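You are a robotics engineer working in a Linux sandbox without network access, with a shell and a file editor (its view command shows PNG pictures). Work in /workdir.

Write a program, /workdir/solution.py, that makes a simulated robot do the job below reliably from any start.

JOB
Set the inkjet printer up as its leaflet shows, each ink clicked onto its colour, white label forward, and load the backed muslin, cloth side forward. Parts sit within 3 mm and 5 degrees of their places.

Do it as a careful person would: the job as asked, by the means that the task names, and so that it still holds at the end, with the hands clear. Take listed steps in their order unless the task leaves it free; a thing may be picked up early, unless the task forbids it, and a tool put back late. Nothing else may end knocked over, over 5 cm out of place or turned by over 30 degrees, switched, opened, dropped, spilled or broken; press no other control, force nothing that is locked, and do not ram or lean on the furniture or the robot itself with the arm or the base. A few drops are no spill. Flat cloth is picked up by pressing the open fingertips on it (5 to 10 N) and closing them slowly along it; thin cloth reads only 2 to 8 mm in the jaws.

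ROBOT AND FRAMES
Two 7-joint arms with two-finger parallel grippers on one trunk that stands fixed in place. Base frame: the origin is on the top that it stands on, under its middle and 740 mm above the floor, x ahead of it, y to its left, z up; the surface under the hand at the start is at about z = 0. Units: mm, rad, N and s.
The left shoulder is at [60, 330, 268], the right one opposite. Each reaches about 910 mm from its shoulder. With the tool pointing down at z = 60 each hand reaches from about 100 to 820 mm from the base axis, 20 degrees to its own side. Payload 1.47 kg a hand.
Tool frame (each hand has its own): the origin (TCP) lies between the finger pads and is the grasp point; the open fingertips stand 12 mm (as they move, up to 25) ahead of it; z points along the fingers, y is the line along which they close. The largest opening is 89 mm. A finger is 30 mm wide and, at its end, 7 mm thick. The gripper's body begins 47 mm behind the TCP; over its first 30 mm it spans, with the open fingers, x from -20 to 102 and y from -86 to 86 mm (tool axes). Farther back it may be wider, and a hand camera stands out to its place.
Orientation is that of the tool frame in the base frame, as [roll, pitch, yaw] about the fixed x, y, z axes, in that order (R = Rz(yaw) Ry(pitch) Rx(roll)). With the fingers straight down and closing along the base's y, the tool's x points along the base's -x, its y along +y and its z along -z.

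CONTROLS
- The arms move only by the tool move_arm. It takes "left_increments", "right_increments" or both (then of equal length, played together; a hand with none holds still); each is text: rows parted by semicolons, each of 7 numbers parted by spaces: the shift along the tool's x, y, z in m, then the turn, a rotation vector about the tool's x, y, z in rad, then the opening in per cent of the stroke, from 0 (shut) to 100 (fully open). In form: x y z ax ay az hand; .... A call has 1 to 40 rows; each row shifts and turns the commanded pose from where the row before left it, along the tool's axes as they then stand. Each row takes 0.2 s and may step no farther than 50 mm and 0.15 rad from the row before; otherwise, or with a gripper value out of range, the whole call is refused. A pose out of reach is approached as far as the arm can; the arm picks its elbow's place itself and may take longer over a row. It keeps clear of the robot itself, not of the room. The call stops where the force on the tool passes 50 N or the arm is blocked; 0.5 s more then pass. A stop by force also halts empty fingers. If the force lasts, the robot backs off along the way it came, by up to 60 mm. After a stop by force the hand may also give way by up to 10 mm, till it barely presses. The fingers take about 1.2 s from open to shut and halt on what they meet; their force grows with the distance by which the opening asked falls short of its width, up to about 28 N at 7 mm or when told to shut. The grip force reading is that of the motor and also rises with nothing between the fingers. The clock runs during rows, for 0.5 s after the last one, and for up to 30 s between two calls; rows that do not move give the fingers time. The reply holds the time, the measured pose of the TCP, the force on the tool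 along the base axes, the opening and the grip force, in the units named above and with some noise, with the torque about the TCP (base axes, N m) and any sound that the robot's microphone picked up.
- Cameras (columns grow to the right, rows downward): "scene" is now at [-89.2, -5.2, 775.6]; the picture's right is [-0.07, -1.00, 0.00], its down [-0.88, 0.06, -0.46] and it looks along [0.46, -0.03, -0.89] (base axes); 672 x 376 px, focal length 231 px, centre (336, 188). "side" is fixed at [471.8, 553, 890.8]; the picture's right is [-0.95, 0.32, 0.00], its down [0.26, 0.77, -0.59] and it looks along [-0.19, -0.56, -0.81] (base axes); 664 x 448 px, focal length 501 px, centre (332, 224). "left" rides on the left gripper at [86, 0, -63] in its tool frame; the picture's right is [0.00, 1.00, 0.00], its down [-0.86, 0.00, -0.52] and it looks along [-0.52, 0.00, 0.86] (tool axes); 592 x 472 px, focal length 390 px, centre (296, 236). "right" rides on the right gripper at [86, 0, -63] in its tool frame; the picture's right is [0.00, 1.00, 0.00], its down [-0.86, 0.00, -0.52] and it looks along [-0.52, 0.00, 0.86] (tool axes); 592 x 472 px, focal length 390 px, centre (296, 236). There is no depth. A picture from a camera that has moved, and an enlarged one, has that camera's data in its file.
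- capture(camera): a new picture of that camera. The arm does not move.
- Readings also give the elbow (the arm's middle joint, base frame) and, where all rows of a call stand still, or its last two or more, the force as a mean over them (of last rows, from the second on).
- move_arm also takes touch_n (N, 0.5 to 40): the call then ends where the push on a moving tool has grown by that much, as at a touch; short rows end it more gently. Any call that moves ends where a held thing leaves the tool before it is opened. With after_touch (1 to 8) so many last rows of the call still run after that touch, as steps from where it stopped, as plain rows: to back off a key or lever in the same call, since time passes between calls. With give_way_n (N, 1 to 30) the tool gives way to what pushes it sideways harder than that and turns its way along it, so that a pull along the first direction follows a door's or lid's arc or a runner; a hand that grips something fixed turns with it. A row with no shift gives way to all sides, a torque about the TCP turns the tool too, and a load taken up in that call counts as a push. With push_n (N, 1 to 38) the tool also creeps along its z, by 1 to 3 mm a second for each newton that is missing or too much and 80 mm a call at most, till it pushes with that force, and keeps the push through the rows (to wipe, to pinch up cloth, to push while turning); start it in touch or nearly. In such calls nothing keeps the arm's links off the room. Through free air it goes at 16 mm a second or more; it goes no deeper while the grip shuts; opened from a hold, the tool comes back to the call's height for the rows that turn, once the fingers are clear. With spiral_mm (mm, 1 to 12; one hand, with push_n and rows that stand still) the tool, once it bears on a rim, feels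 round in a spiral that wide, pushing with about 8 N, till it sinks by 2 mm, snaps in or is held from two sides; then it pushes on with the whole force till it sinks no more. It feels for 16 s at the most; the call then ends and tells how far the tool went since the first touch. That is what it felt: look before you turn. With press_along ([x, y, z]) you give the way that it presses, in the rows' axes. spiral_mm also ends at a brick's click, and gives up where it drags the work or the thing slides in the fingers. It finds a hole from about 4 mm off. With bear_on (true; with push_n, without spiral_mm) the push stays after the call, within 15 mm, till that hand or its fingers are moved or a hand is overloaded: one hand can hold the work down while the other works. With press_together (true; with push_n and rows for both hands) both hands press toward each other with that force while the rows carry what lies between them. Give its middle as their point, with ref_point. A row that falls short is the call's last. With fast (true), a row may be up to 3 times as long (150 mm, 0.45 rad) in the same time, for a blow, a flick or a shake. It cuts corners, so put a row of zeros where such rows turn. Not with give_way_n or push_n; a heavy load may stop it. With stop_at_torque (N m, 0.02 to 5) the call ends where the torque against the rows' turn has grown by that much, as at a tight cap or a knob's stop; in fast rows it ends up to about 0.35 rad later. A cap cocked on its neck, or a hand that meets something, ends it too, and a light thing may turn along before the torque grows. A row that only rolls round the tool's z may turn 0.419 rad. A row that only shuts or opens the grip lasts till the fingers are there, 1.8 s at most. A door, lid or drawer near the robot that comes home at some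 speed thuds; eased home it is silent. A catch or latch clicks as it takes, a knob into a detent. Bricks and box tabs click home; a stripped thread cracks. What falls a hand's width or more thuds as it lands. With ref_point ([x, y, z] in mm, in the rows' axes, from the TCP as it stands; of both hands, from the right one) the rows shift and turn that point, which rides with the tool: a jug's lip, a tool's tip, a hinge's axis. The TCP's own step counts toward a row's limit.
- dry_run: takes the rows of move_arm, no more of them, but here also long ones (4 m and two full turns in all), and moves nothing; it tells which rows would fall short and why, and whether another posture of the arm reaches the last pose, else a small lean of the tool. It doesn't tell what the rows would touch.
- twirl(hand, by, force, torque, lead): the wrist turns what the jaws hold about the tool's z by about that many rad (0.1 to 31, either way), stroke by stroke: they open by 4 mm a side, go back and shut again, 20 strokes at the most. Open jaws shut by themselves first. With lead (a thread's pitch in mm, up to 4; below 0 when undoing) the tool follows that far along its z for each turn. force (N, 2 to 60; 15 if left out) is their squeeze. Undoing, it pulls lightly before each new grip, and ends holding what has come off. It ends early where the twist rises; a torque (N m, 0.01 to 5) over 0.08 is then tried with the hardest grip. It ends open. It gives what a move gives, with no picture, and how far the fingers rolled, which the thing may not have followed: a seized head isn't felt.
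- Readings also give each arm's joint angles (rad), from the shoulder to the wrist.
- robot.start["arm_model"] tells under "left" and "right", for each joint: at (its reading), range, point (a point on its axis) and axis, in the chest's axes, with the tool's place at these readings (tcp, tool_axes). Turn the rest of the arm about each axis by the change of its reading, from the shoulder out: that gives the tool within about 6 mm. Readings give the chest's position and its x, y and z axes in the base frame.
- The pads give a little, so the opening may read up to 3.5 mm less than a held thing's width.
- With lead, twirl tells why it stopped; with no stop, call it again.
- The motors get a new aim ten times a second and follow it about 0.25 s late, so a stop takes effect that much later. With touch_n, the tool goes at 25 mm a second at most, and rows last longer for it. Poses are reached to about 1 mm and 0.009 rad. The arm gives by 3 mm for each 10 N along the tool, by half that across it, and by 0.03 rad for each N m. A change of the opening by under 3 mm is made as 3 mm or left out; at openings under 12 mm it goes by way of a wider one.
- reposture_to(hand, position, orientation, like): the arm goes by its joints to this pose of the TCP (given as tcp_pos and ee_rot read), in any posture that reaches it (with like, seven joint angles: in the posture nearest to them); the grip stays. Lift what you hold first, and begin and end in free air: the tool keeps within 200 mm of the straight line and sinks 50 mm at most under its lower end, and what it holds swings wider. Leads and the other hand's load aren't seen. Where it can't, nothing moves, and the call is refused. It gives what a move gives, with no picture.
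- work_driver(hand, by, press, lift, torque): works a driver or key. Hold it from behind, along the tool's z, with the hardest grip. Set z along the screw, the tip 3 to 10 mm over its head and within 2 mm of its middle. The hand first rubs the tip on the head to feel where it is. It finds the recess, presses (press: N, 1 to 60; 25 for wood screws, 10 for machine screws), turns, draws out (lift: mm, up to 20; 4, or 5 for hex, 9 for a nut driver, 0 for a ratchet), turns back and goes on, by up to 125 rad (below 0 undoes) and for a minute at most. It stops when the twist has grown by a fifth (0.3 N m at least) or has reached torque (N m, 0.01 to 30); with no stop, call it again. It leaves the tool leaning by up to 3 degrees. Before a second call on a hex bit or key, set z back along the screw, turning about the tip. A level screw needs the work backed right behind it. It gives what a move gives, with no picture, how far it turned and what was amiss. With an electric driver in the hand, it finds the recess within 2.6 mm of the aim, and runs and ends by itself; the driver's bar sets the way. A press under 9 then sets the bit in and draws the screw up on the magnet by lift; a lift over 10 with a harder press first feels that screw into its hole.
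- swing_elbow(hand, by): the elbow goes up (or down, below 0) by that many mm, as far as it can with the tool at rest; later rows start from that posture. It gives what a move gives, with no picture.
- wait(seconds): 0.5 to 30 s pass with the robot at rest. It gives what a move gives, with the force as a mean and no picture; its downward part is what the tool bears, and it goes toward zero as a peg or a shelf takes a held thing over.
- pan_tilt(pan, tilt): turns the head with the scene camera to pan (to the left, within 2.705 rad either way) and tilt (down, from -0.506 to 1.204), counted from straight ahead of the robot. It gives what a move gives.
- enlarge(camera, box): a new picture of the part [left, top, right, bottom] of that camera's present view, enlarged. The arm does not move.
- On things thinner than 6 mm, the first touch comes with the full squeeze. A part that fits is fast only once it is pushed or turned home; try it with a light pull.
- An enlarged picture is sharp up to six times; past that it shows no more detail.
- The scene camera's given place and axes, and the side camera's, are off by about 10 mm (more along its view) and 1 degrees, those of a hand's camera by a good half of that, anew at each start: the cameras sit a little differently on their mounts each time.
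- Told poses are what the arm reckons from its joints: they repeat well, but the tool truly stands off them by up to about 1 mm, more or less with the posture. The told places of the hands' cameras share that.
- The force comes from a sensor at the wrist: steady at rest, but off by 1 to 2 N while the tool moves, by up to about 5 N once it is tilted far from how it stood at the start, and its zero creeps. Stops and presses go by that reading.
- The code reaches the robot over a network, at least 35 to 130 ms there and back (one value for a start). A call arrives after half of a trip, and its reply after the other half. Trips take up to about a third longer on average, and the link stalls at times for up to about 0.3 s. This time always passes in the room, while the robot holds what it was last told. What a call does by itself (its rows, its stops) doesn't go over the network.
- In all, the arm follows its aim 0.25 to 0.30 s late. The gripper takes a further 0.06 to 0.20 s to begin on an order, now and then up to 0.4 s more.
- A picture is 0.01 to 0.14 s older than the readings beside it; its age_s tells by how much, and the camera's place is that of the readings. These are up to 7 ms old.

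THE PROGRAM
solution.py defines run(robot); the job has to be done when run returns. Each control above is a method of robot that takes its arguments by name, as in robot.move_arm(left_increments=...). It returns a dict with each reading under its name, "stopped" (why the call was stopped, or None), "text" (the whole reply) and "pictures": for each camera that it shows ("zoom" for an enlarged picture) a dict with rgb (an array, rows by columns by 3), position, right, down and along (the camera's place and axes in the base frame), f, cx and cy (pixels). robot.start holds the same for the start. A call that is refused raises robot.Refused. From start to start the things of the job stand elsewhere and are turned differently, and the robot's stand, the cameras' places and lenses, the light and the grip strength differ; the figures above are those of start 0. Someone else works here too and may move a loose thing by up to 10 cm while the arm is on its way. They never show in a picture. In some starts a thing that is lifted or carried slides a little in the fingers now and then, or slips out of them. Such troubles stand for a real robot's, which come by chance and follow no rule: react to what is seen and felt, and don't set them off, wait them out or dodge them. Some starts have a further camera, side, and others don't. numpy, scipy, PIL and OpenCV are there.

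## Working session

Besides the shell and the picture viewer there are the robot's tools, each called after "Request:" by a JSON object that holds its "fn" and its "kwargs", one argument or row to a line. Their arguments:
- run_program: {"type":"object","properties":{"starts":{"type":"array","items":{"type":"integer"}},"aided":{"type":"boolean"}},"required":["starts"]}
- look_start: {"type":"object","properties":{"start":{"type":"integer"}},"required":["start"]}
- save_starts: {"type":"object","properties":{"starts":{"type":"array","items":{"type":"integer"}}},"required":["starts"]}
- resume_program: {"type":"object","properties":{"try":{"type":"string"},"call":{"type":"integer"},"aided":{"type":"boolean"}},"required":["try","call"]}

Start 0 reads:
time_s: 0.0
left_tcp_pos: [391.1, -21.3, 360.3]
left_ee_rot: [3.142, -0.002, -3.14]
left_contact_force: [0.0, 0.0, 0.0]
left_torque: [0.0, 0.0, 0.0]
left_finger_gap: 88.8
left_grip_force: 0.1
left_joint angles: [0.644, 0.023, 0.173, 1.635, -0.003, 1.485, -2.321]
left_elbow: [101.2, 288.0, 560.0]
right_tcp_pos: [122.9, -726.0, 328.9]
right_ee_rot: [-3.142, 0.0, 3.142]
right_contact_force: [0.0, 0.0, 0.0]
right_torque: [0.0, 0.0, 0.0]
right_finger_gap: 88.8
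right_grip_force: 0.2
right_joint angles: [-1.408, -0.265, -0.003, 2.028, -0.002, 1.379, 1.73]
right_elbow: [56.1, -304.0, 565.0]
chest position: [0.2, 0.1, 268.0]
chest axes: [[1.0, 0.0004, 0.0], [-0.0004, 1.0, 0.0], [0.0, 0.0, 1.0]]
head pan, tilt: [-0.073, 1.087]
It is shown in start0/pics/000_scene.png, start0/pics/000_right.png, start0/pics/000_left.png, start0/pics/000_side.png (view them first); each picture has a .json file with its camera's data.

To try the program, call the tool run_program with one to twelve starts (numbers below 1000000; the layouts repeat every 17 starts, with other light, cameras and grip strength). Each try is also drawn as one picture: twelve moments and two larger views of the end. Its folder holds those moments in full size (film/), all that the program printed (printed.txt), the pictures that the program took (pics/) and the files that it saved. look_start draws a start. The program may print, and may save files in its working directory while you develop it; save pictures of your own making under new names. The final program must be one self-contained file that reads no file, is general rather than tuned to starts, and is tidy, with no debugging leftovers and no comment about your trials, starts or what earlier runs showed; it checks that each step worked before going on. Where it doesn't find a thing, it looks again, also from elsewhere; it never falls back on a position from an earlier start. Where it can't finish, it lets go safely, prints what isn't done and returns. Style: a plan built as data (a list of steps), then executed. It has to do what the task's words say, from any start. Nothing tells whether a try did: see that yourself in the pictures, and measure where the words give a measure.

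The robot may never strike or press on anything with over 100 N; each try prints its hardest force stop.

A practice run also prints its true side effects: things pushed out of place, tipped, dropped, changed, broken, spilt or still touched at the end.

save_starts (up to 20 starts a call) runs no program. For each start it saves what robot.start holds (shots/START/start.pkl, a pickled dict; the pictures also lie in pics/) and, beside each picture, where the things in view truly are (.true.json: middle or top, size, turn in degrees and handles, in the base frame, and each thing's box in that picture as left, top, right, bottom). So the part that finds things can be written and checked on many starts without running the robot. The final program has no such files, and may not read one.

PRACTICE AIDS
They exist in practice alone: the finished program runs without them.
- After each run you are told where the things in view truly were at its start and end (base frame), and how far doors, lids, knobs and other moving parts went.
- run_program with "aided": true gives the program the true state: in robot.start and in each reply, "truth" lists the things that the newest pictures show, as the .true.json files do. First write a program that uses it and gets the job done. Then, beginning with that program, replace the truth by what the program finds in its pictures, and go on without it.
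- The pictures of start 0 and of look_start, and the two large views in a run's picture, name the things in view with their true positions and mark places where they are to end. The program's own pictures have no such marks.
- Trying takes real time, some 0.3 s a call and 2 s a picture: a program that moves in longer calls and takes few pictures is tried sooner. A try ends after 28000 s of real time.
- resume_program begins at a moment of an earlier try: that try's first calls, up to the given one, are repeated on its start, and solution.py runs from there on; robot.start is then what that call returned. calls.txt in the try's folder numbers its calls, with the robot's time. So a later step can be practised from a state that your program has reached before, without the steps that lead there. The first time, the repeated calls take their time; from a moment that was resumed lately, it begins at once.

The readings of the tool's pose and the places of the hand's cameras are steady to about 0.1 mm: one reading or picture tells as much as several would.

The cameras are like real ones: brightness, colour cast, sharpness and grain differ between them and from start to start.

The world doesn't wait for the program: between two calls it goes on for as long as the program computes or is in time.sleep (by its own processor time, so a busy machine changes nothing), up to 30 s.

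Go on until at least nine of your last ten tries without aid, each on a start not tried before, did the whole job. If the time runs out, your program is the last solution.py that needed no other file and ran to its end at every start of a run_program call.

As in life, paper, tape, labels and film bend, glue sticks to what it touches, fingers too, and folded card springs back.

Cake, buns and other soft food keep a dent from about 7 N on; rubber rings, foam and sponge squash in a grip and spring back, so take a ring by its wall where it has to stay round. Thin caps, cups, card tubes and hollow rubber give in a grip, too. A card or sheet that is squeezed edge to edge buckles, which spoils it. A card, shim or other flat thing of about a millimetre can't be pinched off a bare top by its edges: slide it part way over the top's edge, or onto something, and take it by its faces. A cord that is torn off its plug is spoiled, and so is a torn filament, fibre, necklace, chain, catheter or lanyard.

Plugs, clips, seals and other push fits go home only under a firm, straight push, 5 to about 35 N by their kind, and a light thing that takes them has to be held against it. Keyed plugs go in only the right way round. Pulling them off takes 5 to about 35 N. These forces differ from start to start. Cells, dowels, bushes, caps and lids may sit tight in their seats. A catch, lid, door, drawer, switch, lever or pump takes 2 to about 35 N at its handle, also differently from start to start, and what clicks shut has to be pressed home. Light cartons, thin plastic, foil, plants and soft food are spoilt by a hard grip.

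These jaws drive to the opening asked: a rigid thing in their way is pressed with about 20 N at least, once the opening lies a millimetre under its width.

```bash
cd /workdir; ls -laR . | head -50; cat start0/pics/*.json; nproc; free -g; python3 -V
```

```text
.:
total 16
drwxr-xr-x  4 agent agent 4096 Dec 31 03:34 .
drwxr-xr-x 22 root  root  4096 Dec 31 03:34 ..
drwxr-xr-x  2 agent agent 4096 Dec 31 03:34 pics
drwxr-xr-x  3 agent agent 4096 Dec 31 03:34 start0

./pics:
total 8
drwxr-xr-x 2 agent agent 4096 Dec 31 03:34 .
drwxr-xr-x 4 agent agent 4096 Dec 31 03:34 ..

./start0:
total 12
drwxr-xr-x 3 agent agent 4096 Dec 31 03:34 .
drwxr-xr-x 4 agent agent 4096 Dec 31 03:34 ..
drwxr-xr-x 2 agent agent 4096 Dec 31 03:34 pics

./start0/pics:
total 1492
drwxr-xr-x 2 agent agent   4096 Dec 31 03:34 .
drwxr-xr-x 3 agent agent   4096 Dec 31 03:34 ..
-rw-r--r-- 1 agent agent    191 Jan  1  1970 000_left.json
-rw-r--r-- 1 agent agent 316285 Jan  1  1970 000_left.png
-rw-r--r-- 1 agent agent    191 Jan  1  1970 000_right.json
-rw-r--r-- 1 agent agent 396286 Jan  1  1970 000_right.png
-rw-r--r-- 1 agent agent    195 Jan  1  1970 000_scene.json
-rw-r--r-- 1 agent agent 383722 Jan  1  1970 000_scene.png
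-rw-r--r-- 1 agent agent    195 Jan  1  1970 000_side.json
-rw-r--r-- 1 agent agent 398617 Jan  1  1970 000_side.png
{"position": [306.0, -20.8, 422.8], "right": [-0.002, 1.0, 0.0006], "down": [0.8565, 0.0014, 0.5161], "along": [0.5161, 0.0016, -0.8565], "f": 389.6, "cx": 296.0, "cy": 236.0, "age_s": 0.074}{"position": [36.9, -724.6, 391.4], "right": [0.0002, 1.0, -0.0005], "down": [0.856, 0.0001, 0.5171], "along": [0.5171, -0.0005, -0.856], "f": 389.6, "cx": 296.0, "cy": 236.0, "age_s": 0.086}{"position": [-89.2, -5.2, 775.6], "right": [-0.0725, -0.9974, 0.0], "down": [-0.8831, 0.0642, -0.4649], "along": [0.4636, -0.0337, -0.8854], "f": 231.3, "cx": 336.0, "cy": 188.0, "age_s": 0.086}{"position": [471.8, 553.0, 890.8], "right": [-0.9485, 0.3167, 0.0], "down": [0.2567, 0.7688, -0.5857], "along": [-0.1855, -0.5555, -0.8105], "f": 501.3, "cx": 332.0, "cy": 224.0, "age_s": 0.073}2
               total        used        free      shared  buff/cache   available
Mem:               3           0           3           0           0           3
Swap:              0           0           0
Python 3.13.15
```

View /workdir/start0/pics/000_scene.png

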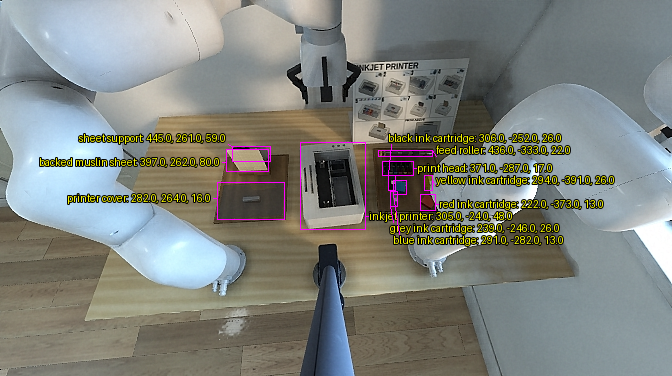

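View /workdir/start0/pics/000_side.png

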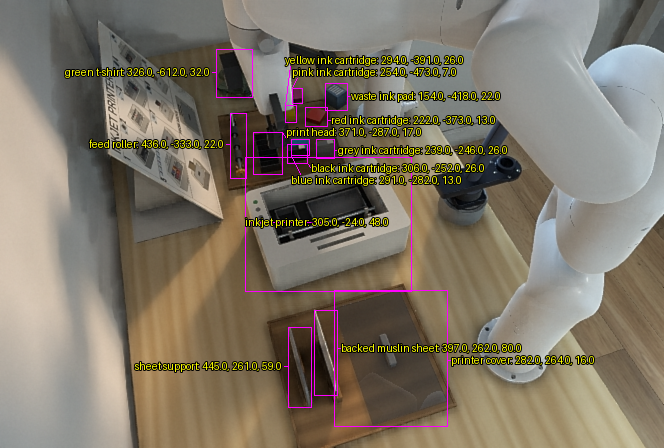

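View /workdir/start0/pics/000_left.png

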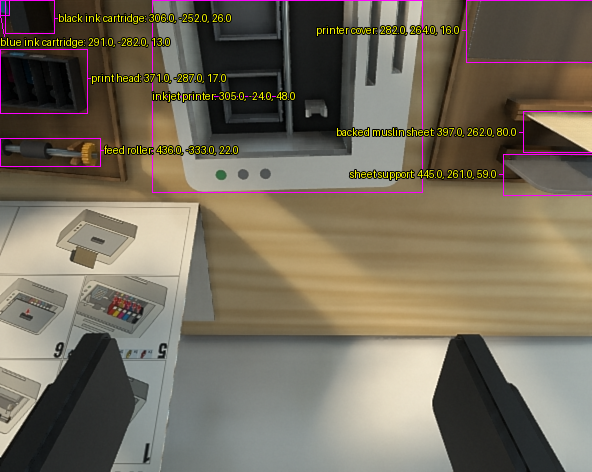

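View /workdir/start0/pics/000_right.png

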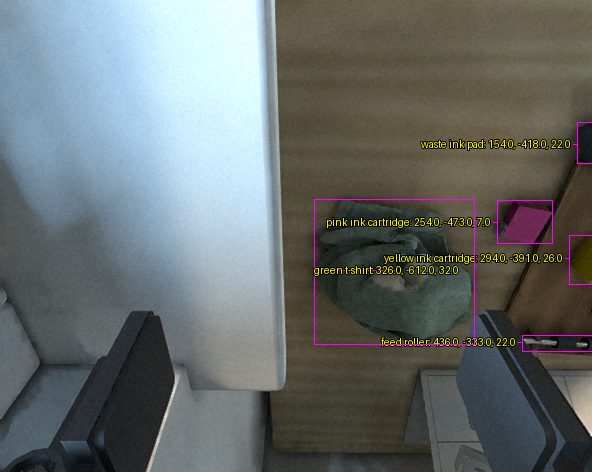

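Request:
{"fn": "save_starts", "kwargs": {
  "starts": [0,1,2,3,4,5,6,7,8,9,10,11,12,13,14,15,16]
}}

```text
shots/0: start.pkl, pics/000_scene.true.json, pics/000_right.true.json, pics/000_left.true.json, pics/000_side.true.json
shots/1: start.pkl, pics/000_scene.true.json, pics/000_right.true.json, pics/000_left.true.json, pics/000_side.true.json
shots/2: start.pkl, pics/000_scene.true.json, pics/000_right.true.json, pics/000_left.true.json, pics/000_side.true.json
shots/3: start.pkl, pics/000_scene.true.json, pics/000_right.true.json, pics/000_left.true.json, pics/000_side.true.json
shots/4: start.pkl, pics/000_scene.true.json, pics/000_right.true.json, pics/000_left.true.json, pics/000_side.true.json
shots/5: start.pkl, pics/000_scene.true.json, pics/000_right.true.json, pics/000_left.true.json, pics/000_side.true.json
shots/6: start.pkl, pics/000_scene.true.json, pics/000_right.true.json, pics/000_left.true.json, pics/000_side.true.json
shots/7: start.pkl, pics/000_scene.true.json, pics/000_right.true.json, pics/000_left.true.json, pics/000_side.true.json
shots/8: start.pkl, pics/000_scene.true.json, pics/000_right.true.json, pics/000_left.true.json, pics/000_side.true.json
shots/9: start.pkl, pics/000_scene.true.json, pics/000_right.true.json, pics/000_left.true.json, pics/000_side.true.json
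shots/10: start.pkl, pics/000_scene.true.json, pics/000_right.true.json, pics/000_left.true.json, pics/000_side.true.json
shots/11: start.pkl, pics/000_scene.true.json, pics/000_right.true.json, pics/000_left.true.json, pics/000_side.true.json
shots/12: start.pkl, pics/000_scene.true.json, pics/000_right.true.json, pics/000_left.true.json, pics/000_side.true.json
shots/13: start.pkl, pics/000_scene.true.json, pics/000_right.true.json, pics/000_left.true.json, pics/000_side.true.json
shots/14: start.pkl, pics/000_scene.true.json, pics/000_right.true.json, pics/000_left.true.json, pics/000_side.true.json
shots/15: start.pkl, pics/000_scene.true.json, pics/000_right.true.json, pics/000_left.true.json, pics/000_side.true.json
shots/16: start.pkl, pics/000_scene.true.json, pics/000_right.true.json, pics/000_left.true.json, pics/000_side.true.json
```

```bash
cd /workdir; ls -la shots/0 shots/0/pics; cat shots/0/pics/000_scene.true.json; echo; python3 -c "
import pickle
d=pickle.load(open('shots/0/start.pkl','rb'))
for k,v in d.items():
    if k=='pictures': print(k,{c:{kk:(vv.shape if hasattr(vv,'shape') and vv.ndim>1 else vv) for kk,vv in p.items()} for c,p in v.items()})
    else: print(k,repr(v))
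"; pip list 2>/dev/null
```

```text
shots/0:
total 3268
drwxr-xr-x  3 agent agent    4096 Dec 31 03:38 .
drwxr-xr-x 19 agent agent    4096 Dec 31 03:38 ..
drwxr-xr-x  2 agent agent    4096 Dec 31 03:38 pics
-rw-r--r--  1 agent agent 3332056 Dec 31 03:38 start.pkl

shots/0/pics:
total 1516
drwxr-xr-x 2 agent agent   4096 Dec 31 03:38 .
drwxr-xr-x 3 agent agent   4096 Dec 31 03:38 ..
-rw-r--r-- 1 agent agent    191 Jan  1  1970 000_left.json
-rw-r--r-- 1 agent agent 317350 Jan  1  1970 000_left.png
-rw-r--r-- 1 agent agent   2424 Jan  1  1970 000_left.true.json
-rw-r--r-- 1 agent agent    191 Jan  1  1970 000_right.json
-rw-r--r-- 1 agent agent 420216 Jan  1  1970 000_right.png
-rw-r--r-- 1 agent agent   2361 Jan  1  1970 000_right.true.json
-rw-r--r-- 1 agent agent    195 Jan  1  1970 000_scene.json
-rw-r--r-- 1 agent agent 378633 Jan  1  1970 000_scene.png
-rw-r--r-- 1 agent agent   2535 Jan  1  1970 000_scene.true.json
-rw-r--r-- 1 agent agent    195 Jan  1  1970 000_side.json
-rw-r--r-- 1 agent agent 389036 Jan  1  1970 000_side.png
-rw-r--r-- 1 agent agent   2618 Jan  1  1970 000_side.true.json
{"time_s": 0.0, "things": [{"name": "inkjet printer", "centre": [305.0, -24.0, 48.0], "size": [290.0, 195.0, 95.0], "yaw": 2.0, "tilt": 0, "foot_top_z": [0.0, 95.0], "box": [300, 142, 365, 229]}, {"name": "feed roller", "centre": [436.0, -333.0, 22.0], "size": [212.0, 23.0, 23.0], "yaw": -95.0, "tilt": 9, "foot_top_z": [9.0, 35.0], "box": [378, 150, 432, 156]}, {"name": "waste ink pad", "centre": [154.0, -418.0, 22.0], "size": [36.0, 46.0, 44.0], "yaw": -153.0, "tilt": 0, "foot_top_z": [0.0, 44.0]}, {"name": "print head", "centre": [371.0, -287.0, 17.0], "size": [111.0, 49.0, 22.0], "yaw": -95.0, "tilt": 0, "foot_top_z": [6.0, 28.0], "box": [382, 161, 413, 175]}, {"name": "printer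 cover", "centre": [282.0, 264.0, 16.0], "size": [227.0, 137.0, 19.0], "yaw": -91.0, "tilt": 0, "foot_top_z": [6.0, 25.0], "box": [217, 182, 284, 219]}, {"name": "sheet support", "centre": [445.0, 261.0, 59.0], "size": [120.0, 4.0, 105.0], "yaw": -91.0, "tilt": 0, "foot_top_z": [6.0, 111.0], "box": [232, 146, 270, 161]}, {"name": "backed muslin sheet", "centre": [397.0, 262.0, 80.0], "size": [105.0, 1.0, 148.0], "yaw": -91.0, "tilt": 2, "foot_top_z": [6.0, 154.0], "box": [226, 149, 268, 171]}, {"name": "black ink cartridge", "centre": [306.0, -252.0, 26.0], "size": [14.0, 42.0, 40.0], "yaw": -95.0, "tilt": 0, "foot_top_z": [6.0, 46.0], "box": [388, 175, 395, 190]}, {"name": "grey ink cartridge", "centre": [239.0, -246.0, 26.0], "size": [14.0, 42.0, 40.0], "yaw": -95.0, "tilt": 0, "foot_top_z": [6.0, 46.0], "box": [390, 191, 397, 206]}, {"name": "blue ink cartridge", "centre": [291.0, -282.0, 13.0], "size": [14.0, 42.0, 40.0], "yaw": 62.0, "tilt": 90, "foot_top_z": [6.0, 21.0], "box": [393, 180, 406, 194]}, {"name": "pink ink cartridge", "centre": [254.0, -473.0, 7.0], "size": [14.0, 42.0, 40.0], "yaw": -66.0, "tilt": 90, "foot_top_z": [0.0, 15.0]}, {"name": "yellow ink cartridge", "centre": [294.0, -391.0, 26.0], "size": [14.0, 42.0, 40.0], "yaw": -95.0, "tilt": 0, "foot_top_z": [6.0, 46.0], "box": [424, 175, 432, 190]}, {"name": "red ink cartridge", "centre": [222.0, -373.0, 13.0], "size": [14.0, 42.0, 40.0], "yaw": 95.0, "tilt": 90, "foot_top_z": [6.0, 21.0], "box": [420, 194, 435, 210]}, {"name": "green t-shirt", "centre": [326.0, -612.0, 32.0], "corners": [[227.0, -683.0, 4.0], [275.0, -713.0, 4.0], [444.0, -564.0, 8.0], [370.0, -513.0, 2.0]], "top_z": 111.0, "own_corners": [[331.0, -691.0, 1.0], [322.0, -619.0, 1.0], [424.0, -562.0, 1.0], [249.0, -667.0, 1.0]], "lies_open":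 0.2, "neck": [348.0, -528.0, 5.0]}]}
stopped None
text 'time_s: 0.0\nleft_tcp_pos: [391.1, -21.3, 360.3]\nleft_ee_rot: [3.142, -0.002, -3.14]\nleft_contact_force: [0.0, 0.0, 0.0]\nleft_torque: [0.0, 0.0, 0.0]\nleft_finger_gap: 88.8\nleft_grip_force: 0.1\nleft_joint angles: [0.644, 0.023, 0.173, 1.635, -0.003, 1.485, -2.321]\nleft_elbow: [101.2, 288.0, 560.0]\nright_tcp_pos: [122.9, -726.0, 328.9]\nright_ee_rot: [-3.142, 0.0, 3.142]\nright_contact_force: [0.0, 0.0, 0.0]\nright_torque: [0.0, 0.0, 0.0]\nright_finger_gap: 88.8\nright_grip_force: 0.2\nright_joint angles: [-1.408, -0.265, -0.003, 2.028, -0.002, 1.379, 1.73]\nright_elbow: [56.1, -304.0, 565.0]\nchest position: [0.2, 0.1, 268.0]\nchest axes: [[1.0, 0.0004, 0.0], [-0.0004, 1.0, 0.0], [0.0, 0.0, 1.0]]\nhead pan, tilt: [-0.073, 1.087]'
time_s 0.0
left_tcp_pos [391.1, -21.3, 360.3]
left_ee_rot [3.142, -0.002, -3.14]
left_contact_force [0.0, 0.0, 0.0]
left_torque [0.0, 0.0, 0.0]
left_finger_gap 88.8
left_grip_force 0.1
left_joint angles [0.644, 0.023, 0.173, 1.635, -0.003, 1.485, -2.321]
left_elbow [101.2, 288.0, 560.0]
right_tcp_pos [122.9, -726.0, 328.9]
right_ee_rot [-3.142, 0.0, 3.142]
right_contact_force [0.0, 0.0, 0.0]
right_torque [0.0, 0.0, 0.0]
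right_finger_gap 88.8
right_grip_force 0.2
right_joint angles [-1.408, -0.265, -0.003, 2.028, -0.002, 1.379, 1.73]
right_elbow [56.1, -304.0, 565.0]
chest position [0.2, 0.1, 268.0]
chest axes [[1.0, 0.0004, 0.0], [-0.0004, 1.0, 0.0], [0.0, 0.0, 1.0]]
head pan, tilt [-0.073, 1.087]
pictures {'scene': {'position': array([-89.2,  -5.2, 775.6]), 'right': array([-0.0725, -0.9974,  0.    ]), 'down': array([-0.8831,  0.0642, -0.4649]), 'along': array([ 0.4636, -0.0337, -0.8854]), 'f': 231.3, 'cx': 336.0, 'cy': 188.0, 'age_s': 0.086, 'rgb': (376, 672, 3)}, 'right': {'position': array([  36.9, -724.6,  391.4]), 'right': array([ 2.e-04,  1.e+00, -5.e-04]), 'down': array([8.560e-01, 1.000e-04, 5.171e-01]), 'along': array([ 5.171e-01, -5.000e-04, -8.560e-01]), 'f': 389.6, 'cx': 296.0, 'cy': 236.0, 'age_s': 0.086, 'rgb': (472, 592, 3)}, 'left': {'position': array([306. , -20.8, 422.8]), 'right': array([-2.e-03,  1.e+00,  6.e-04]), 'down': array([0.8565, 0.0014, 0.5161]), 'along': array([ 0.5161,  0.0016, -0.8565]), 'f': 389.6, 'cx': 296.0, 'cy': 236.0, 'age_s': 0.074, 'rgb': (472, 592, 3)}, 'side': {'position': array([471.8, 553. , 890.8]), 'right': array([-0.9485,  0.3167,  0.    ]), 'down': array([ 0.2567,  0.7688, -0.5857]), 'along': array([-0.1855, -0.5555, -0.8105]), 'f': 501.3, 'cx': 332.0, 'cy': 224.0, 'age_s': 0.073, 'rgb': (448, 664, 3)}}
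arm_model {'left': {'at': [0.64438, 0.02321, 0.17366, 1.63485, -0.00367, 1.48475, -2.32164], 'range': [[-3.05433, 3.05433], [-2.02458, 2.05949], [-3.05433, 3.05433], [-0.05236, 3.15905], [-3.05433, 3.05433], [-1.65806, 3.10669], [-3.05433, 3.05433]], 'point': [[60.0, 330.0, 0.0], [60.0, 330.0, 0.0], [65.5, 325.9, 293.0], [101.3, 287.6, 291.8], [339.4, 33.8, 339.2], [339.4, 33.8, 339.2], [391.2, -21.6, 242.1]], 'axis': [[0.0, 0.0, -1.0], [0.6007, 0.7995, 0.0], [-0.0186, 0.014, -0.9997], [0.7297, 0.6837, -0.004], [-0.6809, 0.7272, 0.0869], [0.73, 0.6835, -0.0004], [0.001, -0.0004, 1.0]], 'slides': [False, False, False, False, False, False, False], 'tcp': [391.1, -21.6, 92.3], 'tool_axes': [[-1.0, -0.0017, 0.001], [-0.0017, 1.0, 0.0004], [-0.001, 0.0004, -1.0]]}, 'right': {'at': [-1.409, -0.26581, -0.00384, 2.02737, -0.00122, 1.37951, 1.7298], 'range': [[-3.05433, 3.05433], [-2.02458, 2.05949], [-3.05433, 3.05433], [-0.05236, 3.15905], [-3.05433, 3.05433], [-1.65806, 3.10669], [-3.05433, 3.05433]], 'point': [[60.0, -330.0, 0.0], [60.0, -330.0, 0.0], [47.6, -254.0, 282.7], [55.6, -304.0, 296.5], [110.8, -650.6, 307.7], [110.8, -650.6, 307.7], [122.7, -725.8, 210.8]], 'axis': [[0.0, 0.0, 1.0], [0.9869, 0.161, 0.0], [-0.0423, 0.2593, 0.9649], [0.9875, 0.1574, 0.001], [0.1547, -0.9696, -0.1895], [0.9875, 0.1576, -0.0002], [-0.0001, -0.0006, -1.0]], 'slides': [False, False, False, False, False, False, False], 'tcp': [122.7, -725.9, 61.0], 'tool_axes': [[-1.0, 0.0008, 0.0001], [0.0008, 1.0, -0.0006], [-0.0001, -0.0006, -1.0]]}}
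```

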